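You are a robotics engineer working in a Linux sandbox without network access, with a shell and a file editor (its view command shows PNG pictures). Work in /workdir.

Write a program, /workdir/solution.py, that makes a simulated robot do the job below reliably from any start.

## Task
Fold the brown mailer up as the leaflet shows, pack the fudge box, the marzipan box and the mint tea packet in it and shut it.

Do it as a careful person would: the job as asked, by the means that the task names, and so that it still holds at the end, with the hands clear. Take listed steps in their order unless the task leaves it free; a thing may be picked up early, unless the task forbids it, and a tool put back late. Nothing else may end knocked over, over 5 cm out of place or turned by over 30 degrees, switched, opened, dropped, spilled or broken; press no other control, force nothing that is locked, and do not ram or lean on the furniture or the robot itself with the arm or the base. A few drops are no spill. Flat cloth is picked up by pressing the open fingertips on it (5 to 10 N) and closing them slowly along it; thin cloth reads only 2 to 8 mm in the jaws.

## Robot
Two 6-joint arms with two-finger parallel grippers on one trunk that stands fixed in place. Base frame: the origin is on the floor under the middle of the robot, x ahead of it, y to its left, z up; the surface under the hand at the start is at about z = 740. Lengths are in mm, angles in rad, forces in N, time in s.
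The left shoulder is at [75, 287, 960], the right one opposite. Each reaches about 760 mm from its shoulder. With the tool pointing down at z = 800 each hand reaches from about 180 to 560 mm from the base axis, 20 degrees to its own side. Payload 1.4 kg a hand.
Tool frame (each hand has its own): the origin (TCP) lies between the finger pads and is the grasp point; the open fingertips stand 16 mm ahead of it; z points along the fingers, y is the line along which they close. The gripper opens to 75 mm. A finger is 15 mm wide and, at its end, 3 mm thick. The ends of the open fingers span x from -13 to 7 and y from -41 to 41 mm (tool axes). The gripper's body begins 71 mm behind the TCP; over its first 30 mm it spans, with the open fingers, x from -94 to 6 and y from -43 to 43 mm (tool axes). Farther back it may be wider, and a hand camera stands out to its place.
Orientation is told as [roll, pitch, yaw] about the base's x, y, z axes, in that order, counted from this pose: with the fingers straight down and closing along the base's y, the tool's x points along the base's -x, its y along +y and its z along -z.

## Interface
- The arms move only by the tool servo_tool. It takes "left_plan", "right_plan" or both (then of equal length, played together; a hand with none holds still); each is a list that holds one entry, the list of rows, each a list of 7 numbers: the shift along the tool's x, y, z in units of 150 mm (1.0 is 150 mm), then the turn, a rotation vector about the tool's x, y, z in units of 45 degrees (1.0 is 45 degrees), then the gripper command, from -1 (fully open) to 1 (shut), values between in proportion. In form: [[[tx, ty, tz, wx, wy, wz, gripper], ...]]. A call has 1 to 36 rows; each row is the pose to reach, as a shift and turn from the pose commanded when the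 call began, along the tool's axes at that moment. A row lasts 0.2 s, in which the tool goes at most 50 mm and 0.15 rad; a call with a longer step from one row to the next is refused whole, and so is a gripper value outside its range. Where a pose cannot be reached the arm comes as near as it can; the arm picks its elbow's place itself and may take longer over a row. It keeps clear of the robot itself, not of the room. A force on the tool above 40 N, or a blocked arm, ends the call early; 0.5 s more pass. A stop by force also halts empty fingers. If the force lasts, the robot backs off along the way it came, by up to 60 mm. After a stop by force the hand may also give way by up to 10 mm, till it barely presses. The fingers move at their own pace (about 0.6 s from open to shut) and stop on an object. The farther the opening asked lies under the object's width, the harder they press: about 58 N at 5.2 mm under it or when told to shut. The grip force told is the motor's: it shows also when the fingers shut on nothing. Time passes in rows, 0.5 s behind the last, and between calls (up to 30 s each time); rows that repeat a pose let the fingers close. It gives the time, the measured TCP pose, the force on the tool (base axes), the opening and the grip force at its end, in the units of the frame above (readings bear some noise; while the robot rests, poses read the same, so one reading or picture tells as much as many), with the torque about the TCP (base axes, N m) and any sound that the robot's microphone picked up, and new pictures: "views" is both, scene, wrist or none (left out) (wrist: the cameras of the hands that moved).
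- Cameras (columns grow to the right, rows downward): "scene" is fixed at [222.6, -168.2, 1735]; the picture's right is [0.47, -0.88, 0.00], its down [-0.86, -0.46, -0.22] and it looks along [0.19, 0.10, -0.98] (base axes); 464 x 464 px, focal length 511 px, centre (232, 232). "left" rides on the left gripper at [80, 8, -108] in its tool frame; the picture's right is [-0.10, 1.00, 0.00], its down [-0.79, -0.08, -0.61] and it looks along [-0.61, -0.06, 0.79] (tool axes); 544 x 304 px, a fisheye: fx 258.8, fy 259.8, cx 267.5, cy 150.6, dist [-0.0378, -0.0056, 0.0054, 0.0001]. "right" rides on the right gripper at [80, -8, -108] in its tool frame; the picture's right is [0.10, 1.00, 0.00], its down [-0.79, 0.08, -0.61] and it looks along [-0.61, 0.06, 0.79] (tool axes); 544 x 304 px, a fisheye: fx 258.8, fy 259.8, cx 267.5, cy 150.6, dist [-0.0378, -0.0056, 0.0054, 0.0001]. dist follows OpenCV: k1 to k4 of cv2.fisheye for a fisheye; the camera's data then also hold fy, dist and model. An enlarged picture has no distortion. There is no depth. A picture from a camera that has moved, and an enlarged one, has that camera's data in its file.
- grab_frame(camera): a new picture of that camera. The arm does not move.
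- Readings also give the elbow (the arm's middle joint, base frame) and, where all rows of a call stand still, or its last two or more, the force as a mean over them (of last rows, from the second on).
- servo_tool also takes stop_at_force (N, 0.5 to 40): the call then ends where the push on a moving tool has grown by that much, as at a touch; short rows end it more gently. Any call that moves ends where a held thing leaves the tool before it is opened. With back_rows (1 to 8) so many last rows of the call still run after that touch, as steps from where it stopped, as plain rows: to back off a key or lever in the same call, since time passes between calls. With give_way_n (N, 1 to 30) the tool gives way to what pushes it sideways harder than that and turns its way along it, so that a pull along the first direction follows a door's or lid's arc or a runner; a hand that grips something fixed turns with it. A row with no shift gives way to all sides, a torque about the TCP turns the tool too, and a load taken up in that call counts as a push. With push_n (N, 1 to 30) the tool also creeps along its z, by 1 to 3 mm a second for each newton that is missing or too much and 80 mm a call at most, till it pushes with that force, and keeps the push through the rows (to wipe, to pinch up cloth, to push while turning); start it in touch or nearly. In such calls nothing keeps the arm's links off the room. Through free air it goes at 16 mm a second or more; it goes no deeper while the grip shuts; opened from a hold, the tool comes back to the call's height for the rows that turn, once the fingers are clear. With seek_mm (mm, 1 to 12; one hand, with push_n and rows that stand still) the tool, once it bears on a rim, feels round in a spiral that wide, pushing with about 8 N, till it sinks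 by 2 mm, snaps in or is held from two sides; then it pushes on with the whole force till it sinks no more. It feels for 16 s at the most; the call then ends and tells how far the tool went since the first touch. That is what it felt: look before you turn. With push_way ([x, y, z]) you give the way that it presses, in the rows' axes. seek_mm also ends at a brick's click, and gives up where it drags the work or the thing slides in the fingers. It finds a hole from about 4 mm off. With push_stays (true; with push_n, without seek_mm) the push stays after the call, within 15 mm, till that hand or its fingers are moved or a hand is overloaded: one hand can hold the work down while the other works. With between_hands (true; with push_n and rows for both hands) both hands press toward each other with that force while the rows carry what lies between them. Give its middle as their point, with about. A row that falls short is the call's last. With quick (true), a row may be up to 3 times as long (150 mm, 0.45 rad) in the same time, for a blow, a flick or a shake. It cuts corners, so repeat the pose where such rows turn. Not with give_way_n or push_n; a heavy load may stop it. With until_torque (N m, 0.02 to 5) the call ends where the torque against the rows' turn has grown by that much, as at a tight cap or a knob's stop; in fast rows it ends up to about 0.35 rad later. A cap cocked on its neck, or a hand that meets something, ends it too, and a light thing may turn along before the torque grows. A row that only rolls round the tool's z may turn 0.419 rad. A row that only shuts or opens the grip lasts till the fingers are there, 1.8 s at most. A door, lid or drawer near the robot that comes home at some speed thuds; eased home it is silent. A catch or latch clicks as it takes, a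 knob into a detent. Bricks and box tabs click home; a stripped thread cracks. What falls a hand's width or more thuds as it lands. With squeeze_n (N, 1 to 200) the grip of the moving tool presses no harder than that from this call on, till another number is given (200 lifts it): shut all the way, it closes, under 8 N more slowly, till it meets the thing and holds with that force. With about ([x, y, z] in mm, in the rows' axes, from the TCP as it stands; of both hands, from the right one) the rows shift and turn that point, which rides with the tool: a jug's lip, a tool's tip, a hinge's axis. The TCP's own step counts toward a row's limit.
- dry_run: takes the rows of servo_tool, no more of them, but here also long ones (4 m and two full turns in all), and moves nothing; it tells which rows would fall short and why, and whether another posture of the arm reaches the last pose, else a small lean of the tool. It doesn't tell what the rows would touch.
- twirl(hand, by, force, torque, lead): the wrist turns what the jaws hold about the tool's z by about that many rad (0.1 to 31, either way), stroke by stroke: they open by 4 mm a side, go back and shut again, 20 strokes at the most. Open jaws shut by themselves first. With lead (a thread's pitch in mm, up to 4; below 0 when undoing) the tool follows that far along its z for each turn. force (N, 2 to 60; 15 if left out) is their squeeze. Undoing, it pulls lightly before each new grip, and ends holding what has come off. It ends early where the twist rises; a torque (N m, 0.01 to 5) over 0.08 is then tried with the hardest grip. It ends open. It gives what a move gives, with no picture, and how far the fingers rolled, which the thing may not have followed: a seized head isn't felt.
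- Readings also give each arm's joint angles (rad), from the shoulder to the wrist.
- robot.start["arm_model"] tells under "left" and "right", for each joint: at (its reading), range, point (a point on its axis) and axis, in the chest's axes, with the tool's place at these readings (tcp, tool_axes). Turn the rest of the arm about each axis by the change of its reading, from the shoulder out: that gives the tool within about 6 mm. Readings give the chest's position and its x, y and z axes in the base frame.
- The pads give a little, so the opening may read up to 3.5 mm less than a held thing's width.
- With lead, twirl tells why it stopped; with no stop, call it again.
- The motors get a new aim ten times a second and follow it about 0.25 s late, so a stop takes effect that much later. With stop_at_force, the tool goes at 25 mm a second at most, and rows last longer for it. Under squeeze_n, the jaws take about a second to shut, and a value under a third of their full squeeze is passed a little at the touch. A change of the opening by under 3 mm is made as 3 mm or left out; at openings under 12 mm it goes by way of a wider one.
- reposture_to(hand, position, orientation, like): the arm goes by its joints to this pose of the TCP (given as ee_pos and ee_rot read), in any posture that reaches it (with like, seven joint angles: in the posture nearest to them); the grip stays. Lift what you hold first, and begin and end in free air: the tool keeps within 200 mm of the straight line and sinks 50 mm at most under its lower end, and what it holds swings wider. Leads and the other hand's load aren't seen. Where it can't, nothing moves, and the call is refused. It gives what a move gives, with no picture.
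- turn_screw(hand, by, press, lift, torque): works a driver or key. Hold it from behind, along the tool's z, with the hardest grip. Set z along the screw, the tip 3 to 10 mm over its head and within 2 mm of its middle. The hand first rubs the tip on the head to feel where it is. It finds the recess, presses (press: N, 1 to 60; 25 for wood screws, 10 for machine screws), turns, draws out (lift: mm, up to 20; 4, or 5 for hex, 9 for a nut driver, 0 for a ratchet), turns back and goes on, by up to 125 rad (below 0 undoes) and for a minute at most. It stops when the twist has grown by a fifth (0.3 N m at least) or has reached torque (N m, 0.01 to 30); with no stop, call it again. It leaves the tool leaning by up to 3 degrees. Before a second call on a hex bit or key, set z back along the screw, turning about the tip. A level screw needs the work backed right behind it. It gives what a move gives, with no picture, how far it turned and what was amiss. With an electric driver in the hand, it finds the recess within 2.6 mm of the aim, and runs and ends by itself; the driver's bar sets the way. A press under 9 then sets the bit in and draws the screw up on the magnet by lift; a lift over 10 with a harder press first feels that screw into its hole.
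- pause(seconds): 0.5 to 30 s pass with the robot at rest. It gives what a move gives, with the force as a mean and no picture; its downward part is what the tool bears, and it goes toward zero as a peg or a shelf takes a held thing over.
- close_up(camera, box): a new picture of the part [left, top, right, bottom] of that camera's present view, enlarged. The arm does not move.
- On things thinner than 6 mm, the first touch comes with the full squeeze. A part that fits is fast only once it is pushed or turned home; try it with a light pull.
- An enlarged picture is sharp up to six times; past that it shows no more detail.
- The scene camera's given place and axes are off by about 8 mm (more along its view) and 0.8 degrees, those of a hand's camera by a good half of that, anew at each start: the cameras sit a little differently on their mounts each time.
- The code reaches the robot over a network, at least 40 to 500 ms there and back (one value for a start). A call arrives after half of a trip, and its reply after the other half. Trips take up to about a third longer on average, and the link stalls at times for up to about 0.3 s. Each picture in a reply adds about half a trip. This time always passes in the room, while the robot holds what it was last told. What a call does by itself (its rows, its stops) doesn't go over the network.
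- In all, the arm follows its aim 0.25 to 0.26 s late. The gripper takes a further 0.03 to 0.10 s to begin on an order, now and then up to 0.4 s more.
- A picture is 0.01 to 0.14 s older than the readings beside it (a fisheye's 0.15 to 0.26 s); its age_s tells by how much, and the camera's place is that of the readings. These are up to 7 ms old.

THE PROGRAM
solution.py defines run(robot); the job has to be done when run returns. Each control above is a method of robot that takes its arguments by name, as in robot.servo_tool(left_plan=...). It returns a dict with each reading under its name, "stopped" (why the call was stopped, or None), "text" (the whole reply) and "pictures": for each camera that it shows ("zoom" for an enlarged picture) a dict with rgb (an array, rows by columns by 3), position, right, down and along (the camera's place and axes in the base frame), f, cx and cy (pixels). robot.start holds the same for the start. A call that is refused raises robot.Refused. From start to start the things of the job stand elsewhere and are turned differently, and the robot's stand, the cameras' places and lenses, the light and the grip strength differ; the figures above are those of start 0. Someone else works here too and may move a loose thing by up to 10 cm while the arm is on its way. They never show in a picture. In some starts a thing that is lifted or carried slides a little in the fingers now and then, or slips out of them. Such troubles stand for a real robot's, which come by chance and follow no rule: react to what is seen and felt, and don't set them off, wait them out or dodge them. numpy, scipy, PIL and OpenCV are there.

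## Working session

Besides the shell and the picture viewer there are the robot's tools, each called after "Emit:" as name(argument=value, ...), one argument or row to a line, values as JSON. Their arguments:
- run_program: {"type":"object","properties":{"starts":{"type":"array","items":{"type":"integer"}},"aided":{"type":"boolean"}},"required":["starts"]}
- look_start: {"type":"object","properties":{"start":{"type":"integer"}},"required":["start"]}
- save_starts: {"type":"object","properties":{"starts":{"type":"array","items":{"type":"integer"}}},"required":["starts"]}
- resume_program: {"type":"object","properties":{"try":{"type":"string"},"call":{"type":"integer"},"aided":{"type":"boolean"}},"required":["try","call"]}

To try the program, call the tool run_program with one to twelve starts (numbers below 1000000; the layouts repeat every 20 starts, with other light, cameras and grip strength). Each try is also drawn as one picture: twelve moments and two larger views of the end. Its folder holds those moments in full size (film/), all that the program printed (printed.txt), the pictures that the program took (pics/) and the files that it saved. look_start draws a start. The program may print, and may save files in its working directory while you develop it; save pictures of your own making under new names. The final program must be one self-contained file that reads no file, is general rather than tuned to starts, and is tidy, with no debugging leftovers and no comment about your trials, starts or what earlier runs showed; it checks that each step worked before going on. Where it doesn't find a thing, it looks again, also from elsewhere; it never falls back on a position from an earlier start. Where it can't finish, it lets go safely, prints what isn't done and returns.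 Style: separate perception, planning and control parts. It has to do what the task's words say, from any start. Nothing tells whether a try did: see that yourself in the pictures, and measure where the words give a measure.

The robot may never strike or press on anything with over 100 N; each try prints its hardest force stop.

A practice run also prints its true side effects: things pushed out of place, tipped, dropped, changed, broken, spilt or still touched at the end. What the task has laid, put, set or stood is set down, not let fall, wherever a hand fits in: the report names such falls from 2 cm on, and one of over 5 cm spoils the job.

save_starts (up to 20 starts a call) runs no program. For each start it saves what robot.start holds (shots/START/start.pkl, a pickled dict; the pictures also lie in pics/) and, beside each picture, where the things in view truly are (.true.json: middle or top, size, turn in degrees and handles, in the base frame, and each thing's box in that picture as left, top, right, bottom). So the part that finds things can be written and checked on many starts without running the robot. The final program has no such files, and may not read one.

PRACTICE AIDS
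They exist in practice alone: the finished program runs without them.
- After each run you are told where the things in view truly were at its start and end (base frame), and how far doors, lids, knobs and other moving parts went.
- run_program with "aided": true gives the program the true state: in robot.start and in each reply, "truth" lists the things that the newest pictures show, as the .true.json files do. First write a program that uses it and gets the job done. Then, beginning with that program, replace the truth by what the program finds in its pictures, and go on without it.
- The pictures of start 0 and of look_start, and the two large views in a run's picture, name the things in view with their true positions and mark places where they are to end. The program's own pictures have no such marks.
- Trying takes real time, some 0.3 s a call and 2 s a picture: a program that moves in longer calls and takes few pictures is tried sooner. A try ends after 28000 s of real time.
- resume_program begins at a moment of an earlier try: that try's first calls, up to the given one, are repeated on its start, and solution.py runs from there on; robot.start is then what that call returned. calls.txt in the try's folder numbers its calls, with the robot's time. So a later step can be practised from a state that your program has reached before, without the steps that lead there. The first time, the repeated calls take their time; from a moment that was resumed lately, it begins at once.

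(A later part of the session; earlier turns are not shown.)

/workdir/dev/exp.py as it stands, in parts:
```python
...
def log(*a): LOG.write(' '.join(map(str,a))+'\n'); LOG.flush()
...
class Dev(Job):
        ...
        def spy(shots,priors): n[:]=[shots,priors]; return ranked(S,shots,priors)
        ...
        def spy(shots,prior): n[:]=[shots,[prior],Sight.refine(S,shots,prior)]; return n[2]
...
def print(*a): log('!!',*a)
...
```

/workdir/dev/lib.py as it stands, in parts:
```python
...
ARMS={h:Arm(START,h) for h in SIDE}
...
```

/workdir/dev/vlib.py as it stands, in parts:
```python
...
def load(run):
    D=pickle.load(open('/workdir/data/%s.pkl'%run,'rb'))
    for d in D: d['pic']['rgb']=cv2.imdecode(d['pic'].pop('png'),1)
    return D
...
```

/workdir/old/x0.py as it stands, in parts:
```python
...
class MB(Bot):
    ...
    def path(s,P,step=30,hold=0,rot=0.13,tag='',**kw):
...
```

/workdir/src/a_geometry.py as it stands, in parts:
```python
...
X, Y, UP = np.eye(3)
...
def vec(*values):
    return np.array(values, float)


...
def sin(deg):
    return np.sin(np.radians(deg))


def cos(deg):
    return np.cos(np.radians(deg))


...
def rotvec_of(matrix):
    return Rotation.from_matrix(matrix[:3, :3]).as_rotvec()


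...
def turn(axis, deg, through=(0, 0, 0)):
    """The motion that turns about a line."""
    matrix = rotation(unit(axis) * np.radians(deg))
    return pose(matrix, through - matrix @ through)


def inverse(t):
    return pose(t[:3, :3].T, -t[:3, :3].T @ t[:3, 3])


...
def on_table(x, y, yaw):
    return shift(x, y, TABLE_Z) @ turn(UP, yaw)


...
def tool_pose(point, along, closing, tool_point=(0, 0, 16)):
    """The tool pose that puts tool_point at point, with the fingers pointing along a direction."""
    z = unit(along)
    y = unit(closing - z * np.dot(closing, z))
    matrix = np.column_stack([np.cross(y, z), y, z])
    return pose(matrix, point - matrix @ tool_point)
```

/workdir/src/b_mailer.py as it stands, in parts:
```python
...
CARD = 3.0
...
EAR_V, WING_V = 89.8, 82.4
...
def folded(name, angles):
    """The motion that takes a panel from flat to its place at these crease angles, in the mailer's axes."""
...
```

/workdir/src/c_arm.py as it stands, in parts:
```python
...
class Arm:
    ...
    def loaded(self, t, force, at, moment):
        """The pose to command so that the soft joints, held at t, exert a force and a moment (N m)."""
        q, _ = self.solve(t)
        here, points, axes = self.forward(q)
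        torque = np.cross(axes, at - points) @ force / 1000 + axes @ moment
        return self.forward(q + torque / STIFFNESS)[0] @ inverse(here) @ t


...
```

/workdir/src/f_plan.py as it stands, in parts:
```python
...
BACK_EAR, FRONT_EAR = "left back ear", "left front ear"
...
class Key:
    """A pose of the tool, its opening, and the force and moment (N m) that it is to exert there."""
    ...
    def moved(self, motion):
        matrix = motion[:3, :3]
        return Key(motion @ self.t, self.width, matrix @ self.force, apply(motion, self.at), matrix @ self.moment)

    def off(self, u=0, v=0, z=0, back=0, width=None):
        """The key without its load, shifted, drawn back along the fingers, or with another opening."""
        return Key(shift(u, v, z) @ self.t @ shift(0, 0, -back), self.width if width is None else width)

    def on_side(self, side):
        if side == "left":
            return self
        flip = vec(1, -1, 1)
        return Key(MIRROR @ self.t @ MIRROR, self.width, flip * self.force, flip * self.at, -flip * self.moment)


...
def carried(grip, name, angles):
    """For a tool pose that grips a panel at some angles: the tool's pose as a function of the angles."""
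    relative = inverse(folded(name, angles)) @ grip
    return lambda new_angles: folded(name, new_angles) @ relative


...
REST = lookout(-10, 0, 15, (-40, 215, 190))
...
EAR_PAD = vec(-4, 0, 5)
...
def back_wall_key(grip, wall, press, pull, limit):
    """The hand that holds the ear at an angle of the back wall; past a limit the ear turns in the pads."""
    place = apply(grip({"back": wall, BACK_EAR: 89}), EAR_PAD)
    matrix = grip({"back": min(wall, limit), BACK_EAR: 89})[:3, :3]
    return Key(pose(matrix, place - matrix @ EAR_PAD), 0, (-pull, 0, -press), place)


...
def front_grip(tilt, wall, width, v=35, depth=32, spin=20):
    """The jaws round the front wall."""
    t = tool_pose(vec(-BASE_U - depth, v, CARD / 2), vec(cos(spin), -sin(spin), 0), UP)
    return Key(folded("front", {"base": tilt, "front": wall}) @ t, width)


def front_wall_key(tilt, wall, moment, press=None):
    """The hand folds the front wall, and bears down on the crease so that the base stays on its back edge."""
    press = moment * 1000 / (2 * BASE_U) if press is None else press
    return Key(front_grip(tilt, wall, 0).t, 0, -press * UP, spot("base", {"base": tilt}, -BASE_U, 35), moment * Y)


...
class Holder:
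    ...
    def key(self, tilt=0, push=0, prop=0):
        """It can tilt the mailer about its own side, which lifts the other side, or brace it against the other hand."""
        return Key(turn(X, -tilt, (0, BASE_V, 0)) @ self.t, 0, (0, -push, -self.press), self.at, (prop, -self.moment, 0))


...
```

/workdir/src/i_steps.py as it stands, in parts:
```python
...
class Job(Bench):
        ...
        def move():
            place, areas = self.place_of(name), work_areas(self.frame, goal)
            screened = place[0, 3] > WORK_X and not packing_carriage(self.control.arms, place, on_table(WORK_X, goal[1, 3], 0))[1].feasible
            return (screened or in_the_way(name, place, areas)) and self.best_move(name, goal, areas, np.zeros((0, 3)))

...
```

```bash
cd /workdir && cat src/e_sight.py; cat dev/lib.py tmp/r3.py; cat sm lg
```

```text
# ---------------------------------------------------------------- perception: the items

def block_outline(frame, size, view):
    """The outline of a block that stands on a frame's origin, in a camera's axes."""
    eye = inverse(frame)[:3, 3] - UP * size[2] / 2
    places, directions = [np.zeros((0, 3))], [np.zeros((0, 3))]
    for a, b, c in ((0, 1, 2), (1, 2, 0), (2, 0, 1)):
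        for sign_a, sign_b in ((1, 1), (1, -1), (-1, 1), (-1, -1)):
            if (eye[a] * sign_a > size[a] / 2) != (eye[b] * sign_b > size[b] / 2):
                ends = np.zeros((2, 3))
                ends[:, a], ends[:, b], ends[:, c] = sign_a, sign_b, (-1, 1)
                points, along = polyline((ends + UP) * size / 2, 3)
                places.append(points)
                directions.append(along)
    points = apply(frame, np.vstack(places))
    outward, extent = across(points, np.vstack(directions) @ frame[:3, :3].T)
    outward *= np.sign(((points - apply(frame, UP * size[2] / 2)) * outward).sum(1))[:, None]
    shown = view.shows(view.pixels(points))
    return Outline(points[shown], outward[shown], rigid_slopes(points, outward, frame)[shown], 6 * extent[shown])


def item_blobs(name, view, camera, floor):
    """Rough poses of the patches that have an item's colour and no more than about its size."""
    length, width, height = ITEMS[name]
    mask = cv2.morphologyEx((view.items[name] > 0.5).astype(np.uint8), cv2.MORPH_CLOSE, np.ones((5, 5), np.uint8))
    for contour in cv2.findContours(mask, cv2.RETR_EXTERNAL, cv2.CHAIN_APPROX_NONE)[0]:
        rays = view.rays(contour[:, 0].astype(float)) @ camera[:3, :3].T
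        if len(rays) < 30 or rays[:, 2].max() > -0.25:
            continue
        spots = (camera[:3, 3] + rays * (floor + 0.6 * height - camera[2, 3]) / rays[:, 2:])[:, :2].astype(np.float32)
        centre, sides, yaw = cv2.minAreaRect(spots)
        if 0.3 * length * width < cv2.contourArea(spots) and max(sides) < length + 35 and min(sides) < width + 35:
            for quarter in (0, 90):
                yield shift(*centre, floor) @ turn(UP, yaw + quarter)


def find_item(name, view, camera, floor=TABLE_Z):
    """The pose of an item in a view and how well it fits; None if it does not show clearly."""
    closed = cv2.morphologyEx(view.items[name], cv2.MORPH_CLOSE, np.ones((7, 7), np.uint8))
    looks = Looks(view, closed, view.dark * (1 - closed), [view.red, view.yellow])
    found = []
    for guess in item_blobs(name, view, camera, floor):
        place = inverse(camera) @ guess
        fit = Fit([looks], lambda x: [block_outline(place @ twist(x), ITEMS[name], view)],
                  np.diag(vec(8, 8, 1, 0.2, 0.2, 12) ** 2))
        if fit.share > 0.6 and np.diag(fit.covariance)[[0, 1, 5]].max() < 6:
            found.append((fit.share, guess @ twist(fit.x * (1, 1, 0, 0, 0, 1))))
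    return max(found, key=lambda pair: pair[0], default=None)


# ---------------------------------------------------------------- perception: the free table

class Ground:
    """A map of the free table: plain ground that reaches to the blank with no edge between, and what lies on it."""

    CELL = 5.0
    XS, YS = np.arange(150, 750, CELL), np.arange(-550, 550, CELL)

    def __init__(self, blank, sightings):
        points = np.stack(np.meshgrid(self.XS, self.YS, [TABLE_Z], indexing="ij"), -1).reshape(-1, 3)
        self.free, votes = self.cells(blank, 15), 0
        beside = (self.cells(blank, 25) & ~self.cells(blank, 10)).ravel()
        for view, camera in sightings:
            pixels = view.pixels(apply(inverse(camera), points))
            shown, patches = view.shows(pixels), np.zeros(len(points), int)
            patches[shown] = view.plain_patches()[tuple(np.int32(pixels[shown]).T[::-1])]
            votes += (patches > 0) & (np.bincount(patches, beside)[patches] >= 8)
        self.free |= votes.reshape(self.free.shape) >= 2

    def cells(self, polygons, margin=0):
        mask = np.zeros((len(self.XS), len(self.YS)), np.uint8)
        for polygon in polygons:
            cv2.fillPoly(mask, [np.int32(np.round((polygon[:, 1::-1] - (self.YS[0], self.XS[0])) / self.CELL))], 1)
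        return ndimage.distance_transform_edt(mask == 0) * self.CELL <= margin

    def add(self, polygons):
        self.free = ndimage.binary_closing(self.free | self.cells(polygons, 12), iterations=4)

    def share_free(self, polygon):
        return self.free[self.cells([polygon])].mean()

    def middle(self, y):
        """The middle of the free table's width where the mailer is worked, or as near to it as 60 mm from y."""
        free = self.YS[self.free[(self.XS > 290) & (self.XS < 450)].mean(0) > 0.4]
        return np.clip((free.min(initial=y) + free.max(initial=y)) / 2, y - 60, y + 60)


# ---------------------------------------------------------------- perception: what is believed

ARM_DOUBT = vec(1.5, 1.5, 1.5, 2.2, 2.2, 2.5, 0.4, 0.4, 0.7, 0.5, 5, 8, 5)
ARM_SAG = vec(0, 0, 0, 0, 0, 0, 0, 0, 0.8, 1.4, 0, 0, 0)
PICTURE_DOUBT = vec(0.8, 0.8, 0.5, 0.25, 0.25, 0.25)
ARM_STATE = {"left": np.s_[0:13], "right": np.s_[13:26]}
BOX_STATE, ANGLE_STATE = np.s_[26:32], np.s_[32:49]
STATES = 49
GOOD_SHARE, SURE_SHARE = 0.7, 0.85


class ArmError:
    """How a hand truly lies off its reading: joint offsets, joints that sag under its weight, and a shift."""

    def __init__(self, arm, hand):
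        self.arm, self.values = arm, ARM_SAG
        self.middle = self.joint_slopes(pose(FINGERS_DOWN, (360, 80 * SIDE[hand], 800)))[:3]

    def joint_slopes(self, t):
        """The tool's twist about its TCP for each joint parameter."""
        _, points, axes = self.arm.forward(self.arm.solve(t)[0])
        levers = np.cross(axes, apply(t, (-20, 0, -110)) - points) @ -UP / 100
        turns = np.hstack([np.eye(6), np.diag(levers)[:, 1:5]])
        return np.vstack([np.radians(np.cross(axes, t[:3, 3] - points)).T, axes.T]) @ turns

    def slopes(self, t):
        slopes = self.joint_slopes(t)
        slopes[:3] -= self.middle
        return np.hstack([slopes, np.eye(6, 3)])

    def true_pose(self, read):
        return twist(self.slopes(read) @ self.values, read[:3, 3]) @ read

    def read_pose(self, true):
        read = true
        for _ in range(2):
            read = read @ inverse(self.true_pose(read)) @ true
        return read


class Shot:
    """A hand's picture, with the pose that the hand read and its camera's place on it."""

    def __init__(self, hand, view, read, mount, error):
        self.hand, self.view, self.read, self.mount = hand, view, read, mount
        self.slopes = error.slopes(read)
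        self.looks = Looks(view, view.card, view.cover, [view.red, view.yellow])

    def camera(self, errors, noise=0.0):
        return twist(self.slopes @ errors[ARM_STATE[self.hand]] + noise, self.read[:3, 3]) @ self.read @ self.mount


class Belief:
    """The arms' errors, the mailer's place and its crease angles, with their covariance."""

    def __init__(self, errors, box, angles, covariance):
        self.errors, self.box, self.angles, self.covariance = errors, box, angles, covariance
        self.share = self.support = self.against = self.score = 0.0

    @staticmethod
    def at_start(box):
        doubts = np.r_[ARM_DOUBT, ARM_DOUBT, 1, 1, 0.3, 0.15, 0.15, 1, np.full(len(NAMES), 0.2)]
        return Belief(np.r_[ARM_SAG, ARM_SAG], box, dict.fromkeys(NAMES, 0.0), np.diag(doubts ** 2))

    def assuming(self, angles=(), doubt=8.0, box=None, slide=0.0):
        """The belief after a change: some creases at new angles, and the mailer moved, give or take a slide."""
        added = np.zeros(STATES)
        added[BOX_STATE] = vec(1, 1, 0, 0, 0, 0.4) * slide
        added[ANGLE_STATE] = [doubt * (name in angles and (name != "base" or angles[name] > 0)) for name in NAMES]
        return Belief(self.errors, self.box if box is None else box, {**self.angles, **dict(angles)},
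                      self.covariance + np.diag(added ** 2))

    def knowing(self, angles):
        """The belief with some creases at angles that are beyond doubt."""
        free = np.ones(STATES)
        free[ANGLE_STATE] = [name not in angles for name in NAMES]
        covariance = self.covariance * np.outer(free, free) + np.diag(1 - free) * 0.2
        return Belief(self.errors, self.box, {**self.angles, **angles}, covariance)

    def rocked(self):
        """The belief that the mailer has rocked from its base onto its back wall, or the other way."""
        return self.assuming({"base": 0 if self.angles["base"] > 5 else self.angles["back"], "back": self.angles["back"]})

    def doubt(self, crease):
        return np.sqrt(np.diag(self.covariance)[ANGLE_STATE][NAMES.index(crease)])

    def overlap(self, shots):
        """A function that tells, for a pose of the mailer, how well its silhouette covers the card in the pictures."""
        polygons = Shape(np.eye(4), [self.angles[name] for name in NAMES]).polygons()
        cameras = [(shot.view, inverse(shot.camera(self.errors))) for shot in shots]
        return lambda box: sum(view.card_within([apply(eye @ box, p) for p in polygons]) for view, eye in cameras)

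    def searched(self, shots, step=48.0):
        """The belief with the mailer slid, in ever smaller steps, to where its silhouette fits best."""
        overlap = self.overlap(shots)
        best = overlap(self.box), self.box
        while step > 2:
            moves = [shift(s * step * way) for way in (X, Y) for s in (1, -1)] + [turn(UP, s * step / 3) for s in (1, -1)]
            tried = max(((overlap(best[1] @ move), best[1] @ move) for move in moves), key=lambda pair: pair[0])
            best, step = (tried, step) if tried[0] > best[0] else (best, step / 2)
        return self.assuming(box=best[1], slide=8)

    def fitted(self, shots):
        """The belief refined by pictures; its share and score tell how well they agree with it."""
        angles = np.array([self.angles[name] for name in NAMES])
        noises = [np.s_[STATES + 6 * k:STATES + 6 * k + 6] for k in range(len(shots))]

        def outline(x, shot, noise):
            eye = inverse(shot.camera(self.errors + x[:BOX_STATE.start], x[noise]))
            found = Shape(eye @ self.box @ twist(x[BOX_STATE]), angles + x[ANGLE_STATE]).outline(shot.view)
            by_hand = -rigid_slopes(found.points, found.outward, eye @ shift(shot.read[:3, 3]))
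            slopes = np.zeros((len(by_hand), len(x)))
            slopes[:, BOX_STATE.start:STATES], slopes[:, noise] = found.slopes, by_hand
            slopes[:, ARM_STATE[shot.hand]] = by_hand @ shot.slopes
            found.slopes = slopes
            return found

        prior = np.diag(np.r_[np.zeros(STATES), np.tile(PICTURE_DOUBT, len(shots)) ** 2])
        prior[:STATES, :STATES] = self.covariance
        fit = Fit([shot.looks for shot in shots], lambda x: [outline(x, *pair) for pair in zip(shots, noises)], prior)
        after = Belief(self.errors + fit.x[:BOX_STATE.start], self.box @ twist(fit.x[BOX_STATE]),
                       dict(zip(NAMES, angles + fit.x[ANGLE_STATE])), fit.covariance[:STATES, :STATES])
        after.share, after.support, after.against, after.fit = fit.share, fit.support, fit.against, fit
        after.score = fit.support - fit.against + after.overlap(shots)(after.box) / 8
        return after


class Sight:
    """Keeps the belief up to date from the hands' pictures."""

    def __init__(self, errors):
        self.errors, self.belief, self.ground, self.items = errors, None, None, {}
        self.casts, self.mounts = {hand: [] for hand in SIDE}, {hand: [] for hand in SIDE}

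    def learn_camera(self, hand, picture, read, width):
        """Notes a camera's colour cast and its place on the hand."""
        cast = colour_cast(picture["rgb"])
        self.casts[hand] += [] if cast is None else [cast]
        mount = find_mount(self.view(hand, picture), read, width)
        self.mounts[hand] += [] if mount is None else [mount]

    def view(self, hand, picture):
        return View(picture, np.median(self.casts[hand] or [(0, 0)], axis=0))

    def shot(self, hand, picture, read):
        view = self.view(hand, picture)
        mounts = self.mounts[hand] or [inverse(read) @ view.pose]
        mount = pose(Rotation.from_matrix([m[:3, :3] for m in mounts]).mean().as_matrix(), np.median(mounts, axis=0)[:3, 3])
        return Shot(hand, view, read, mount, self.errors[hand])

    def adopt(self, belief):
        self.belief = belief
        for hand, error in self.errors.items():
            error.values = belief.errors[ARM_STATE[hand]]

    def find_blank(self, shots):
        """Looks for the flat blank anywhere before the robot; tells whether it was found."""
        guesses = [Belief.at_start(on_table(360, 0, yaw)).searched(shots, 96) for yaw in (-40, 0, 40)]
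        best = max((guess.assuming(slide=15).fitted(shots) for guess in guesses), key=lambda belief: belief.score)
        if best.share > GOOD_SHARE and best.support > 40:
            self.adopt(best)
        return self.belief is best

    def refine(self, shots, prior):
        """Adopts the fit of a belief to pictures if they agree with it, and returns the fit."""
        fitted = prior.fitted(shots)
        if fitted.share > GOOD_SHARE:
            self.adopt(fitted)
        return fitted

    def ranked(self, shots, priors):
        """The fits of rival beliefs, the best first; the mailer is sought farther off if none fits well."""
        fits = [prior.fitted(shots) for prior in priors]
        if max(fit.share for fit in fits) < SURE_SHARE:
            priors = priors + [prior.rocked() for prior in priors if 10 < prior.angles["back"] < 70]
            fits += [prior.searched(shots).fitted(shots) for prior in priors]
        return sorted(fits, key=lambda fit: -fit.score)

    def map_ground(self, shots):
        blank = Shape(self.belief.box, np.zeros(len(NAMES))).polygons()
        self.ground = Ground(blank, [(shot.view, shot.camera(self.belief.errors)) for shot in shots])

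    def spot_items(self, shots, names, floor=TABLE_Z):
        """Notes where the named items show in the pictures; tells whether all of them did."""
        complete = True
        for name in names:
            found = [find_item(name, shot.view, shot.camera(self.belief.errors), floor) for shot in shots]
            if any(found):
                self.items[name] = max(filter(None, found), key=lambda pair: pair[0])[1]
            complete &= any(found)
        return complete

    def span_in_tray(self, name, shot):
        """How far across the tray an item reaches that lies in it; None if it is not seen to lie there."""
        eye = inverse(self.belief.box) @ shot.camera(self.belief.errors)
        mask = cv2.morphologyEx((shot.view.items[name] > 0.5).astype(np.uint8), cv2.MORPH_OPEN, np.ones((3, 3), np.uint8))
        rays = shot.view.rays(np.argwhere(mask)[:, ::-1].astype(float)) @ eye[:3, :3].T
        spots = eye[:3, 3] + rays * (CARD + ITEMS[name][2] - eye[2, 3]) / rays[:, 2:]
        inside, about = ((abs(spots[:, :2]) < (BASE_U + margin, BASE_V + margin)).all(1) for margin in (0, 40))
        if inside.sum() > max(300, 0.9 * about.sum()):
            return tuple(np.percentile(spots[inside, 1], (1, 99)))
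        return None
import sys,glob,pickle,os
for f in sorted(glob.glob('/workdir/src/*.py')): exec(compile(open(f).read(),f,'exec'),globals())
np.set_printoptions(precision=2,suppress=True,linewidth=200)
START=pickle.load(open('/workdir/shots/5/start.pkl','rb'))
ARMS={h:Arm(START,h) for h in SIDE}
def margin(h,keys,box,side=None):
    m=9
    for k in keys:
        k=k.on_side(side or h).moved(box); a=ARMS[h]
        m=min(m,a.solve(k.t)[1],a.solve(a.loaded(k.t,k.force,k.at,k.moment))[1])
        P=apply(k.t,hand_corners(k.width)); pts=a.forward(a.solve(k.t)[0])[1]
        P=np.vstack([P,pts[3:5]]); r=np.r_[np.zeros(len(P)-2),59,49]
        g=np.hypot(np.maximum(P[:,0]-TRUNK_FRONT,0),np.maximum(P[:,2]-TRUNK_TOP,0))-r
        if g.min()<5: m=min(m,-0.99)
    return m
def rmap(jobs,xs=range(280,401,20),ys=(-60,0,60,120),rs=(-20,0,20)):
    print('x\\y,rot',*['%d,%d'%(y,r) for r in rs for y in ys])
    for x in xs: print(x,*[('| ' if y==ys[0] else '')+'%3d'%np.clip(100*min(margin(j[0],j[1],on_table(x,y,r),*j[2:]) for j in jobs),-99,99) for r in rs for y in ys])
def low(keys): return [int(apply(k.t,hand_corners(k.width))[hand_corners(0)[:,2]<10,2].min()) for k in keys]
def box_cloud(lo,hi):
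    g=np.stack(np.meshgrid(*[np.linspace(a,b,int((b-a)/6)+2) for a,b in zip(lo,hi)]),-1).reshape(-1,3)
    return g[((g==lo)|(g==hi)).any(1)]
BODY=np.vstack([box_cloud((-100,-45,-110),(6,45,-71)),box_cloud((70,-28,-142),(100,28,-108)),box_cloud((-80,-35,-200),(-8,35,-110))])
def clear(k,ang,lim=12):
    P=apply(k.t,np.vstack([finger_cloud(k.width),BODY])); o={'table':P[:,2].min()}
    for n in PANELS:
        Q=apply(inverse(folded(n,ang)),P); o[n]=np.hypot(np.maximum(-inside(n,Q),0),np.maximum(abs(Q[:,2]-1.5)-1.5,0)).min()
    return {n.replace('left ','L').replace('right ','R'):int(d) for n,d in o.items() if d<lim}
from scipy.spatial import cKDTree
def gap(k1,k2):
    P,Q=[apply(k.t,np.vstack([finger_cloud(k.width),BODY])) for k in (k1,k2)]
    return int(cKDTree(P).query(Q)[0].min())
def hand_corners(width):
    """Corners of the fingers, the gripper's body and its camera, in the tool's axes."""
    finger = [(-6, 0, 16), (6, 0, 16), (-6, 3, 16), (6, 3, 16), (-30, 10, -17), (6, 10, -17),
              (-55, 19, -38), (-95, 24, -57), (6, 24, -60)]
    fingers = [(x, s * (width / 2 + y), z) for x, y, z in finger for s in (1, -1)]
    body = [(x, y, z) for x in (-100, 6) for y in (-45, 45) for z in (-71, -110)]
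    camera = [(x, y, z) for x in (70, 100) for y in (-28, 28) for z in (-108, -142)]
    return np.array(fingers + body + camera, float)
import sys; sys.path.insert(0,'/workdir/dev')
from lib import *
def room(h,key,fr):
    k=key.on_side(h).moved(fr); A=ARMS[h]; return A.room(A.loaded(k.t,k.force,k.at,k.moment))
for tilt in (33,42):
  print('tilt',tilt)
  for x in (300,310,325,345):
    o=''
    for y in (0,120):
      fr=on_table(x,y,0); 
      ks=[front_grip(tilt,0,45,spin=s) for s in (20,35,50)]+[front_wall_key(*r) for r in [(tilt, 40, 0.3), (0.6 * tilt, 62, 0.45), (3 + 0.1 * tilt, 86, 0.55)]]
      o+=' |'+' '.join('%3.0f'%(100*room('left',k,fr)) for k in ks)
    print(x,o)
#!/bin/bash
# compact summary: per stage number of surveys and the last result; all !! lines
for d in $(ls -d /workdir/runs/${1:-$(ls /workdir/runs | tail -1 | cut -c1-3)}*); do /workdir/lg ${d##*/} 130 s | python3 -c "
import sys,re
o=[]
for l in sys.stdin:
    l=l.rstrip()
    if l.startswith('=='): o.append('\n['+l.split()[1]+']')
    elif l.startswith('S@'):
        w=l.split(); o.append(w[0][1:]+('' if w[1]=='n2' else w[1])+('' if float(w[2][2:])>.85 else w[2])+' '+' '.join(x.split('~')[0] for x in w[3:] if '=' in x or ':' in x))
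    elif l.startswith(('fetch','CAL',' ','resume','<')): continue
    elif l.startswith('END'): o.append('\n'+l[:40])
    elif l.startswith('!!'): o.append('\n  '+re.sub(r'stopped in|the force on the tool passed its|\(the read.*','',l)[:110]+'\n  ')
    else: o.append(l[:60])
t=' '.join(o); t=re.sub(r'\n(\[\d+\])',r' \1',t); print(re.sub(' +',' ',t))
"; done
#!/bin/bash
# lg RUN [width] [s]   s = summary lines only
for d in $(ls -d /workdir/runs/${1:-$(ls /workdir/runs | tail -1 | cut -c1-3)}*); do echo "--- ${d##*/}"; python3 - $d ${2:-150} "$3" <<'Q'
import sys,re
d=sys.argv[1]; t=open(d+'/log.txt').read()
calls={}
try:
    for l in open(d+'/calls.txt'):
        w=l.split()
        if len(w)>3 and w[0].isdigit(): calls.setdefault(w[1],w[0])
except Exception: pass
t=re.sub(r' +',' ',t).replace('[ ','[').replace(' ]',']').replace('. ',' ').replace('.]',']').replace('-0 ','0 ').replace('-0]','0]')
c=''; on=True; rng=re.match(r'(\d+)-(\d+)',sys.argv[3])
for l in t.split('\n'):
    m=re.match(r'#(\d+\.\d) ',l)
    if l.startswith('== ') and rng: on=int(rng[1])<=int(l.split()[1])<=int(rng[2])
    if m:
        c=calls[min(calls,key=lambda k:abs(float(k)-float(m[1])))] if calls else m[1]
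        l=c+l[m.end()-1:]
    if l.startswith('SURVEY'): l='S@'+c+l[6:]
    if sys.argv[3]=='s' and (m or l.startswith(' glance')): continue
    if l.strip() and on: print(l[:int(sys.argv[2])].rstrip())
Q
done
```

```bash
cd /workdir && ./lg 116_start11 170 60-110; echo; ./lg 116_start15 170 60-140
```

```text
--- 116_start11

--- 116_start15
```

```bash
cd /workdir && ./lg 116_start11 170 4-5 | head -70; echo; ./lg 116_start15 170 4-5 | head -90
```

```text
--- 116_start11
== 4 raise the back wall
82 L[-4 38 68] F[1 0 2] w60
 glance sh0.97/58 [0 1 0] d[0 0]-0.9
83 L[-3 40 8] F[-2 1 11] w60
84 L[-6 43 3] F[-5 4 26] w60
85 L[-5 42 6] F[-4 2 24] w60
86 R[78 -89 84] F[0 0 3] w30
 glance sh0.98/59 [-3 -2 0] d[3 1]-1.0
87 R[76 -90 33] F[-1 0 2] w30
88 R[76 -91 32] F[-6 -4 2] w2
89 R[53 -90 35] F[3 0 17] w2 back=30
EASED r -0.03 raise_back_wall 1706
90 R[39 -92 31] F[8 -1 15] w2 M[321 20]0 back=39
91
92 R[46 -90 43] F[-4 -4 -6] w2 Lfe=2 Lout=2 M[318 21]-2 t2 Rbe=88 back=29
93 R[46 -91 48] F[0 0 3] w34 row 2 (left hand): limit at 56 N (the readings are from afte M[318 22]-1 back=15
!! raising the back wall: stopped in row 2 (left hand): the force on the tool passed its limit at 56 N (the readings are from after the stop); the commanded pose is now t
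94 L[-9 73 65] F[-1 -1 -3] w75 M[321 22]-2
95 R[27 -90 112] F[0 0 -3] w58
96 L[-34 210 174] F[1 -1 -2] w75 R[-32 -211 171] F[0 1 -2] w75
S@96 n2 sh0.94 back=15~0.9 d[0 0]-0.2
97 L[-3 40 67] F[-1 1 2] w60
 glance sh0.92/58 [-1 2 0] d[1 -1]-0.6
98 L[-5 40 7] F[-3 3 19] w59
99 L[-7 43 3] F[-4 3 27] w59
100 L[-6 42 6] F[-3 2 25] w59
101 R[65 -91 85] F[-2 -1 2] w30
 glance sh0.93/53 [-2 -3 0] d[2 2]-0.4
102 R[66 -90 38] F[1 0 2] w30
103 R[66 -91 37] F[-5 -5 2] w2
104 R[43 -91 35] F[2 -2 18] w2 Rbe=90 back=46
EASED r -0.06 raise_back_wall 1706
105 R[37 -93 32] F[8 1 15] w2 back=48 {'right hand out of reach, a': "row 11 (row 11: the arm would meet the robot's body; short by 1.0 mm a"}
!! raising the back wall: a pose is out of reach
106 L[-16 81 56] F[-1 -1 -3] w75 Lbe=87 M[320 22]-2 back=52
107 R[-38 -112 79] F[0 0 -4] w26 Lout=0 M[310 22]-2
108 L[-41 207 175] F[2 0 -2] w75 R[-25 -214 173] F[0 1 0] w75
S@108 n2 sh0.94 back=16~0.7 d[0 1]-0.8 back:16/52
109 L[-5 39 67] F[-1 2 2] w60 back=18 lid=-2
 glance sh0.90/62 [1 2 0] d[-1 -1]-1.1
110 L[-3 44 7] F[-4 4 21] w60
111 L[-7 46 3] F[-6 5 29] w60
112 L[-6 45 6] F[-3 2 25] w60
113 R[64 -91 89] F[-1 0 2] w30
 glance sh0.94/54 [-3 -2 0] d[2 0]-1.0
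114 R[63 -92 35] F[-1 0 2] w30
115 R[63 -91 35] F[-5 -2 3] w2 Rbe=88
116 R[41 -91 31] F[1 -1 19] w2 back=48
EASED r -0.10 raise_back_wall 1706
117 R[17 -93 16] F[5 1 15] w2 back=76
118
119 R[17 -93 16] F[6 0 13] w2 {'right hand out of reach, a': "row 1 (row 1: the arm would meet the robot's body; short by 5.0 mm and"}
!! raising the back wall: a pose is out of reach
120 L[-17 86 58] F[0 -1 -4] w75 Lbe=80
121 R[-32 -107 76] F[1 0 -2] w26 M[306 22]-2
122 L[-32 207 175] F[1 0 -3] w75 R[-12 -214 172] F[-4 0 -2] w75
S@122 n2 sh0.93 back=33~1.0 d[0 1]-0.9 Lbe:85/79 back:33/77
== 5 raise the front wall
123 L[124 39 75] F[-1 0 3] w0 back=34
 glance sh0.90/59 [-3 -2 0] d[4 2]-0.7
124 L[160 44 11] F[-6 4 2] w0 M[318 22]-2 t34
125 L[163 42 138] F[-1 1 -2] w0
126 L[-30 210 174] F[3 -1 1] w75 R[-11 -214 172] F[-3 0 0] w75
S@126 n2 sh0.94 front=0~1.2 base=34~0.5
127 L[-113 57 130] F[0 0 3] w45 {'left hand out of reach, ap': "row 21 (row 21: the arm would meet the robot's body; short by 4.0 mm a"}
!! folding the front wall: a pose is out of reach
128 L[-153 75 181] F[1 0 -3] w69
129 L[-151 99 183] F[-1 -4 2] w75 R[-7 -212 172] F[-2 -1 -2] w75 {'left hand out of reach, ap': "row 2 (row 2: the arm would meet the robot's body; short by 11.0 mm an"}
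130 L[-151 99 183] F[-1 -3 2] w75 {'left hand out of reach, ap': "row 1 (row 1: the arm would meet the robot's body; short by 25.0 mm an"}

--- 116_start15
== 4 raise the back wall
72 L[-1 37 66] F[-1 -1 2] w60
 glance sh0.98/83 [0 2 0] d[-2 -3]0.2
73 L[-6 40 8] F[-1 3 10] w60
74 L[-9 42 5] F[-2 3 26] w60
75 L[-9 42 6] F[-1 1 22] w60
76 R[77 -90 84] F[0 0 3] w30
 glance sh0.98/61 [-2 -3 0] d[1 -1]0.2
77 R[78 -90 32] F[-2 -1 3] w30
78 R[78 -91 32] F[-8 -5 1] w2
79 R[55 -91 35] F[3 0 15] w2 back=30
EASED r -0.02 raise_back_wall 1706
80 R[42 -92 32] F[10 0 12] w2 M[327 71]0 back=37
81
82 R[51 -91 43] F[-3 -5 -6] w2 Lfe=2 Lout=2 M[325 71]-2 t2 back=25
83 R[33 -90 119] F[5 3 -1] w34 M[324 72]-2 back=14
84 L[1 47 55] F[0 -1 -4] w60 M[325 72]-2
85 L[-38 210 176] F[-5 -1 -1] w75 R[-36 -211 175] F[4 3 0] w75
S@85 n2 sh0.93 back=14~0.9 d[-2 -2]-0.2
86 L[-2 36 66] F[-1 1 3] w60
 glance sh0.89/72 [-1 2 0] d[-2 -4]-0.4
87 L[-6 40 8] F[-3 2 10] w60
88 L[-10 42 4] F[-2 1 26] w60
89 L[-9 41 6] F[-2 2 24] w60
90 R[66 -92 90] F[1 1 2] w30
 glance sh0.92/51 [-2 -3 0] d[0 -1]-0.1
91 R[67 -90 37] F[0 -1 2] w30
92 R[67 -91 37] F[-2 -2 2] w2
93 R[44 -91 35] F[4 -1 13] w2 back=44
EASED r -0.06 raise_back_wall 1706
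94 R[31 -92 29] F[5 -1 15] w2 back=54
95 back=61
96 R[36 -94 41] F[-5 -6 -7] w2 M[323 72]-3 t2 Rbe=87 back=51
97 R[22 -91 118] F[1 0 -4] w34 M[322 73]-3 back=26
98 L[0 46 55] F[-1 -1 -2] w60
99 L[-42 209 174] F[-5 -1 -2] w75 R[-23 -213 175] F[4 2 -1] w74
S@99 n2 sh0.92 back=25~0.8 d[-1 -2]-0.3
100 L[-1 38 67] F[0 0 4] w60
 glance sh0.93/83 [2 1 0] d[-3 -3]-0.2
101 L[-6 40 8] F[-5 4 12] w60
102 L[-9 42 5] F[-2 2 27] w60
103 L[-9 42 6] F[0 1 22] w60
104 R[56 -95 92] F[-1 0 2] w30
 glance sh0.84/46 [-3 -2 0] d[0 -2]-0.2
105 R[58 -91 38] F[-1 0 3] w30
106 R[58 -92 38] F[3 2 4] w2
107 R[35 -92 30] F[1 0 16] w2 back=56
EASED r -0.08 raise_back_wall 1706
108 R[33 -92 29] F[2 -2 14] w2 Rbe=89 {'right hand out of reach, a': "row 7 (row 7: the arm would meet the robot's body; short by 2.0 mm and"}
!! raising the back wall: a pose is out of reach
109 L[-21 80 60] F[0 -1 -3] w75 back=59
110 R[-30 -110 77] F[1 0 -4] w26 M[315 71]-4
111 L[-42 209 174] F[3 1 0] w75 R[-20 -213 173] F[-4 -2 -2] w75
S@111 n2 sh0.91 back=23~0.7 d[-1 -2]-0.6 back:23/59
112 L[-2 40 63] F[1 0 2] w60 back=24
 glance sh0.93/84 [1 1 0] d[-2 -3]-0.4
113 L[-5 42 7] F[-4 3 20] w60
114 L[-10 44 3] F[-1 3 28] w59
115 L[-8 43 6] F[0 0 21] w59
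116 R[56 -94 88] F[-1 0 4] w30
 glance sh0.90/48 [-2 -1 0] d[0 -2]-0.5
117 R[58 -92 39] F[-1 0 3] w30
118 R[57 -91 38] F[4 3 4] w2
119 R[35 -91 31] F[3 -1 12] w2 back=54
EASED r -0.12 raise_back_wall 1706
120 R[16 -93 19] F[3 2 16] w2 back=75
121
122 R[31 -93 35] F[-7 -6 -2] w2 M[314 70]-5 t2 back=61
123 R[19 -92 107] F[1 0 -4] w34 M[314 71]-5 back=35
124 L[0 47 55] F[1 0 -3] w60
125 L[-39 207 177] F[-3 -1 -2] w75 R[-4 -212 176] F[2 1 -2] w75
S@125 n2 sh0.93 back=34~0.8 d[-2 -2]0.0
== 5 raise the front wall
126 L[128 39 78] F[0 0 2] w0
 glance sh0.89/60 [-2 -1 0] d[1 -2]0.5
127 L[156 41 10] F[-6 2 2] w0 M[325 70]-5 t35
128 L[160 39 137] F[2 -1 -3] w0
129 L[-39 210 176] F[4 0 0] w75 R[-9 -214 174] F[5 2 0] w75
S@129 n2 sh0.93 front=0~1.1 base=36~0.5
130 L[-109 55 131] F[0 1 2] w45 {'left hand out of reach, ap': "row 22 (row 22: the arm would meet the robot's body; short by 10.0 mm "}
!! folding the front wall: a pose is out of reach
131 L[-143 70 168] F[0 -2 2] w69 {'left hand out of reach, ap': "row 16 (row 16: the arm would meet the robot's body; short by 18.0 mm "}
132 L[-142 73 169] F[-1 -2 2] w69 R[-5 -213 174] F[0 1 -1] w75 {'left hand out of reach, ap': "row 1 (row 1: the arm would meet the robot's body; short by 23.0 mm an"}
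133 R[-6 -215 175] F[-4 -2 -2] w75
134 L[-142 74 169] F[-1 -2 1] w75 {'left hand out of reach, ap': "row 1 (row 1: the arm would meet the robot's body; short by 26.0 mm an"}
!! ^^^^^^^^^^^^^^^^^
 File "solution.py", line 2138, in move
 try: return Job.move(s,plans,**k)
 ~~~~~~~~^^^^^^^^^^^^^
```

```bash
cd /workdir && cat > tmp/r4.py <<'E'
import sys; sys.path.insert(0,'/workdir/dev')
from lib import *
def room(h,key,fr):
    k=key.on_side(h).moved(fr); A=ARMS[h]; return A.room(A.loaded(k.t,k.force,k.at,k.moment))
def eg(angles,u,spin):
    t = tool_pose(vec(u, EAR_V + 42, CARD / 2), vec(-sin(spin), -cos(spin), 0), -UP, EAR_PAD)
    return Key(folded(BACK_EAR, angles) @ t, 30)
for wall in (0,20):
 for spin in (wall,wall+12,wall+24):
  print('wall',wall,'spin',spin)
  for x in (322,345):
    o=''
    for y in (0,-60,-120):
      fr=on_table(x,y,0); A={'back':wall,BACK_EAR:87}
      g=eg(A,83,spin); grip=carried(g.t,BACK_EAR,A); lim=spin+26
      ks=[g.off(back=50,z=65),g.off(back=50),g]+[back_wall_key(grip,*r,lim) for r in [(36,13,13),(46,13,15),(58,13,14),(70,13,12),(88,16,8)]]
      o+=' |'+' '.join('%3.0f'%(100*room('left',k,fr)) for k in ks)
    print(x,o)
E
python3 tmp/r4.py; python3 - <<'E'
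import json,glob
for s in range(20):
    t=json.load(open(glob.glob('/workdir/shots/%d/pics/*scene.true.json'%s)[0]))
    t=t if isinstance(t,list) else t.get('things',t)
    print(s,[(x['name'][:8],[round(v) for v in (x.get('centre') or x.get('top'))],[round(v) for v in x.get('size',[])],x.get('yaw')) for x in t if 'leaf' in x['name'] or x['name']=='brown mailer'])
E
```

```text
wall 0 spin 0
322  | 26  34  38  14   8   4   3  -3 | 16  24  27  16   9   6   3  -1 |  2  10  13  16  11   7   3  -1
345  | 19  27  31  25  18  15  12   8 |  8  16  20  25  20  16  12   9 |-12   3   6  26  21  16  13  10
wall 0 spin 12
322  | -2  16  22  16   8   4   3  -3 |-28   5  11  17   9   6   3  -2 |-25 -13  -4  18  11   7   3  -1
345  |-24   7  14  27  18  15  11   8 |-27 -15   3  28  20  16  12   9 |-24 -17 -11  29  21  16  13  10
wall 0 spin 24
322  |-44 -32   2  32  12   4   3  -3 |-40 -29 -20  32  13   6   3  -2 |-37 -28 -19  32  14   7   3  -1
345  |-43 -31 -23  42  22  15  11   8 |-40 -29 -21  42  24  16  12   9 |-44 -38 -28  28  25  16  13  10
wall 20 spin 20
322  | 30  38  42  26   8   4   3  -3 | 19  27  31  26   9   6   3  -2 |  6  14  17  27  11   7   3  -1
345  | 23  31  35  36  18  15  11   8 | 12  21  24  37  20  16  12   9 |-14   7  11  32  21  16  13  10
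wall 20 spin 32
322  |  2  20  27  44  23   4   3  -3 |-16   9  16  39  24   6   3  -2 |-26 -15   2  24  24   7   3  -1
345  |-11  12  19  43  34  15  11   8 |-29  -4   8  32  34  16  12   9 |-26 -14  -6  18  32  16  13  10
wall 20 spin 44
322  |-45 -20   9  36  43  19   3  -3 |-42 -30 -16  24  39  20   3  -2 |-38 -27 -19  10  24  20   3  -1
345  |-45 -33  -8  28  44  29  11   8 |-41 -30 -22  17  32  30  12   9 |-39 -33 -23   1  18  31  13  10
0 [('brown ma', [307, -45, 741], [186, 118, 3], -65.0)]
1 [('brown ma', [379, 29, 741], [186, 118, 3], -77.0)]
2 [('brown ma', [343, 41, 741], [186, 118, 3], -59.0)]
3 [('brown ma', [354, 169, 741], [186, 118, 3], -89.0)]
4 [('brown ma', [273, -35, 741], [186, 118, 3], -98.0)]
5 [('brown ma', [386, 24, 741], [186, 118, 3], -97.0)]
6 [('brown ma', [379, 117, 741], [186, 118, 3], -91.0)]
7 [('brown ma', [377, -80, 741], [186, 118, 3], -100.0)]
8 [('brown ma', [378, 103, 741], [186, 118, 3], -75.0)]
9 [('brown ma', [409, 113, 741], [186, 118, 3], -93.0)]
10 [('brown ma', [364, 125, 741], [186, 118, 3], -120.0)]
11 [('brown ma', [304, 7, 741], [186, 118, 3], -108.0)]
12 [('brown ma', [315, 97, 741], [186, 118, 3], -89.0)]
13 [('brown ma', [328, 97, 741], [186, 118, 3], -97.0)]
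14 [('brown ma', [377, 0, 741], [186, 118, 3], -91.0)]
15 [('brown ma', [287, 115, 741], [186, 118, 3], -102.0)]
16 [('brown ma', [295, 8, 741], [186, 118, 3], -90.0)]
17 [('brown ma', [408, -32, 741], [186, 118, 3], -55.0)]
18 [('brown ma', [300, 17, 741], [186, 118, 3], -105.0)]
19 [('brown ma', [313, 92, 741], [186, 118, 3], -63.0)]
```

```bash
cd /workdir && cp dev/e1.py tmp/e1_steps.py && cat > dev/e1.py <<'E'
def main(j,first):
    c=j.control; h='left'
    c.move({'left':[REST.moved(on_table(350,50,0))],'right':[REST.on_side('right').moved(on_table(350,-50,0))]},free=True)
    def ok(t):
        w=inverse(c.aim[h])@t
        r=j.spy.r.dry_run(left_plan=[[[*(w[:3,3]/150),*(rotvec_of(w)/(np.pi/4)),0]]])
        m=re.search(r'short by ([\d.]+)',r['text'])
        return ('%3.0f'%float(m[1])+('b' if 'body' in r['text'] else 'r')) if m else ' ok '
    for x in (305,322):
      for y in (0,110):
        for tilt in (30,36,42):
            fr=on_table(x,y,0); o=''
            for spin in (20,40):
              k=front_grip(tilt,0,45,spin=spin); e=k.off(back=52)
              for q in (k,k.moved(turn(Y,12,k.at)),e,e.moved(turn(Y,25,e.at))):
                t=q.moved(fr).t; o+=' %s(%3.0f)'%(ok(t),100*c.arms[h].room(t))
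              o+=' |'
            log(x,y,tilt,o)
E
cat mk.sh; sh mk.sh
```

```text
cat src/*.py dev/exp.py dev/e1.py > solution.py
```

Emit:
run_program(
  starts=[15],
  aided=true,
)

```text
start 15: the program ran to its end; ended at 22 s after 97 calls; force stops 0; side effects: none; picture: runs/117_start15/film.png
truly, at the start (base frame, mm): brown mailer middle [287.0, 115.0, 741.0], turned -102.0 degrees; fudge box middle [471.0, 314.0, 749.0], turned -77.0 degrees; brown mailer inside top [291.0, 114.0, 743.0], turned -102.0 degrees; marzipan box middle [359.0, -109.0, 749.0], turned -67.0 degrees; mint tea packet middle [455.0, -166.0, 749.0], turned -180.0 degrees; brown mailer left outer wall middle [313.0, 237.0, 741.0], turned to -0.0 degrees (shut 90.0, open 0.0); brown mailer right wall top middle [255.0, -42.0, 741.0], turned to 0.0 degrees (shut 90.0, open 0.0); brown mailer right outer wall middle [262.0, -7.0, 741.0], turned to -0.0 degrees (shut 90.0, open 0.0); brown mailer right inner wall middle [248.0, -75.0, 741.0], turned to 0.0 degrees (shut 90.0, open 0.0); brown mailer back wall middle [376.0, 96.0, 741.0], turned to -0.0 degrees (shut 90.0, open 0.0); brown mailer front wall middle [199.0, 133.0, 741.0], turned to 0.0 degrees (shut 90.0, open 0.0); brown mailer left back ear middle [398.0, 210.0, 741.0], turned to 0.0 degrees (shut 90.0, open 0.0); brown mailer left wall top middle [320.0, 271.0, 741.0], turned to 0.0 degrees (shut 90.0, open 0.0); brown mailer left front ear middle [224.0, 247.0, 741.0], turned to -0.0 degrees (shut 90.0, open 0.0); brown mailer right back ear middle [351.0, -17.0, 741.0], turned to 0.0 degrees (shut 90.0, open 0.0); brown mailer right front ear middle [176.0, 19.0, 741.0], turned to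 -0.0 degrees (shut 90.0, open 0.0)
truly, at the end (base frame, mm): brown mailer middle [287.0, 115.0, 741.0], turned -102.0 degrees; fudge box middle [471.0, 314.0, 749.0], turned -77.0 degrees; brown mailer inside top [291.0, 114.0, 743.0], turned -102.0 degrees; marzipan box middle [359.0, -109.0, 749.0], turned -67.0 degrees; mint tea packet middle [455.0, -166.0, 749.0], turned -180.0 degrees; long slat middle [361.0, -303.0, 770.0], turned -180.0 degrees; short slat middle [361.0, -343.0, 770.0], turned -180.0 degrees; brown mailer left wall top middle [320.0, 271.0, 741.0], turned to 0.0 degrees (shut 90.0, open 0.0); brown mailer left outer wall middle [313.0, 237.0, 741.0], turned to -0.0 degrees (shut 90.0, open 0.0); brown mailer left inner wall middle [327.0, 305.0, 741.0], turned to 0.0 degrees (shut 90.0, open 0.0); long slat middle [361.0, -383.0, 770.0], turned -180.0 degrees; brown mailer left front ear middle [224.0, 247.0, 741.0], turned to -0.0 degrees (shut 90.0, open 0.0); slat stand middle [361.0, -363.0, 752.0], turned -90.0 degrees; brown mailer left back ear middle [398.0, 210.0, 741.0], turned to 0.0 degrees (shut 90.0, open 0.0); short slat middle [361.0, -423.0, 770.0], turned -180.0 degrees; brown mailer front wall middle [199.0, 133.0, 741.0], turned to 0.0 degrees (shut 90.0, open 0.0)
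truly, parts that move: brown mailer left outer wall turns from 90 (shut) to 0 (open) degrees: -0 at the start, -0 to -0 on the way, -0 at the end; brown mailer right wall top turns from 90 (shut) to 0 (open) degrees: 0 at the start, 0 to 0 on the way, 0 at the end; brown mailer right outer wall turns from 90 (shut) to 0 (open) degrees: -0 at the start, -0 to -0 on the way, -0 at the end; brown mailer right inner wall turns from 90 (shut) to 0 (open) degrees: 0 at the start, 0 to 0 on the way, 0 at the end; brown mailer back wall turns from 90 (shut) to 0 (open) degrees: -0 at the start, -0 to -0 on the way, -0 at the end; brown mailer front wall turns from 90 (shut) to 0 (open) degrees: 0 at the start, 0 to 0 on the way, 0 at the end; brown mailer left back ear turns from 90 (shut) to 0 (open) degrees: 0 at the start, 0 to 0 on the way, 0 at the end; brown mailer left wall top turns from 90 (shut) to 0 (open) degrees: 0 at the start, 0 to 0 on the way, 0 at the end
```

```bash
cd /workdir && grep -v '^#' runs/117_start15/log.txt | cut -c1-160
```

```text
305 0 30   82b(-40)  68b(-30)  80b(-28)  56b(-20) |  83b(-39)  69b(-32)  76b(-32)  52b(-15) |
305 0 36   58b(-28)  41b(-18)  48b(-14)  20b(-14) |  58b(-30)  43b(-19)  49b(-18)  20b( -9) |
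305 0 42   30b(-16)   4b( -5)   7b( -7)  ok ( -2) |  27b(-17)   5b( -6)  18b( -6)  ok ( -1) |
305 110 30   56b(-40)  45b(-30)  69b(-28)  39b(-20) |  57b(-209)  47b(-33)  55b(-117)  36b(-15) |
305 110 36   38b(-28)  27b(-18)  44b(-14)  14b(-14) |  40r(-33)  27b(-19)  39b(-73)  13b( -9) |
305 110 42   19b(-16)  ok ( -5)   4b( -7)  ok ( -2) |  24r(-20)   4r( -6)  22b(-20)  ok ( -1) |
322 0 30   57b(-32)  47b(-27)  71b(-28)  41b(-11) |  61b(-30)  47b(-25)  68b(-32)  41b(-12) |
322 0 36   36b(-25)  17b(-13)  39b(-14)  ok ( -5) |  37b(-23)  17b(-14)  42b(-18)   6b( -1) |
322 0 42    8b(-11)  ok (  0)  ok ( -1)  ok (  5) |   8b(-11)  ok ( -0)  11b( -6)  ok (  7) |
322 110 30   38b(-32)  31b(-27)  48b(-28)  28b(-11) |  50r(-188)  36r(-29)  49b(-144)  27b(-12) |
322 110 36   23b(-25)  11b(-13)  25b(-14)  ok ( -5) |  35r(-121)  19r(-14)  33b(-65)   4b( -1) |
322 110 42    5b(-11)  ok (  0)  ok ( -1)  ok (  5) |  20r(-17)  ok ( -0)  16b( -9)  ok (  7) |
END stage -1 cpu 0 calls 1 {'Lout': 0, 'Rtop': 0, 'Rout': 0, 'Rin': 0, 'back': 0, 'front': 0, 'Lbe': 0, 'Ltop': 0, 'Lfe': 0, 'Rbe': 0, 'Rfe': 0, 'Lin': 0}
```

```bash
cd /workdir && cp tmp/e1_steps.py dev/e1.py && cat > tmp/r4.py <<'E'
import sys; sys.path.insert(0,'/workdir/dev')
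from lib import *
def room(h,key,fr):
    k=key.on_side(h).moved(fr); A=ARMS[h]; return A.room(A.loaded(k.t,k.force,k.at,k.moment))
for tilt in (30,36,44):
 for steep in (56,64,72):
    o=''
    for x in (312,325,345):
     for y in (0,120):
      fr=on_table(x,y,0); k=front_grip(tilt,0,60); k=k.moved(turn(Y,steep-tilt,k.at))
      o+=' |'+' '.join('%3.0f'%(100*room('left',q,fr)) for q in (k.off(back=42,z=65),k.off(back=42),k))
    print(tilt,steep,o)
for tilt in (30,36,44):
    o=''
    for x in (300,310):
     for y in (0,120):
      fr=on_table(x,y,0)
      o+=' |'+' '.join('%3.0f'%(100*room('left',front_wall_key(*r),fr)) for r in [(tilt, 40, 0.3), (0.6 * tilt, 62, 0.45), (3 + 0.1 * tilt, 86, 0.55),(2,100,.6),(2,118,.7),(0,144,.85)])
    print(tilt,o)
E
python3 tmp/r4.py
```

```text
30 56  | 11  -6 -17 | 11  -6 -17 | 14  -3 -12 | 14  -3 -12 | 20   0  -4 | 20   0  -4
30 64  | 17  -3  -9 | 17  -3  -9 | 20   3  -5 | 20   3  -5 | 26  10   3 | 26  10   3
30 72  | 22   1  -2 | 22   1  -2 | 25   7   3 | 25   7   3 | 32  17  11 | 32  17  11
36 56  | 19  -2  -9 | 19  -2  -9 | 22   5  -5 | 22   5  -5 | 28   8   3 | 28   8   3
36 64  | 24   2  -1 | 24   2  -1 | 27   8   3 | 27   8   3 | 34  18  11 | 34  18  11
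36 72  | 30   6   6 | 30   6   6 | 33  13  10 | 33  13  10 | 39  22  18 | 39  22  18
44 56  | 29   6   2 | 29   6   2 | 32  12   6 | 32  12   6 | 38  18  13 | 38  18  13
44 64  | 35  11   9 | 35  11   9 | 38  17  13 | 38  17  13 | 44  26  21 | 44  26  21
44 72  | 40  16  16 | 40  16  16 | 44  22  21 | 44  22  21 | 50  31  28 | 50  31  28
30  |  1   0   7  14  28  13 |  1  -0   6  14  29  17 |  4   4  11  19  33   8 |  4   4  11  19  34  14
36  | 11   7   8  14  28  13 | 11   6   7  14  29  17 | 16  11  12  19  33   8 | 15  11  12  19  34  14
44  | 21  12   9  14  28  13 | 21  11   8  14  29  17 | 26  17  13  19  33   8 | 26  16  13  19  34  14
```

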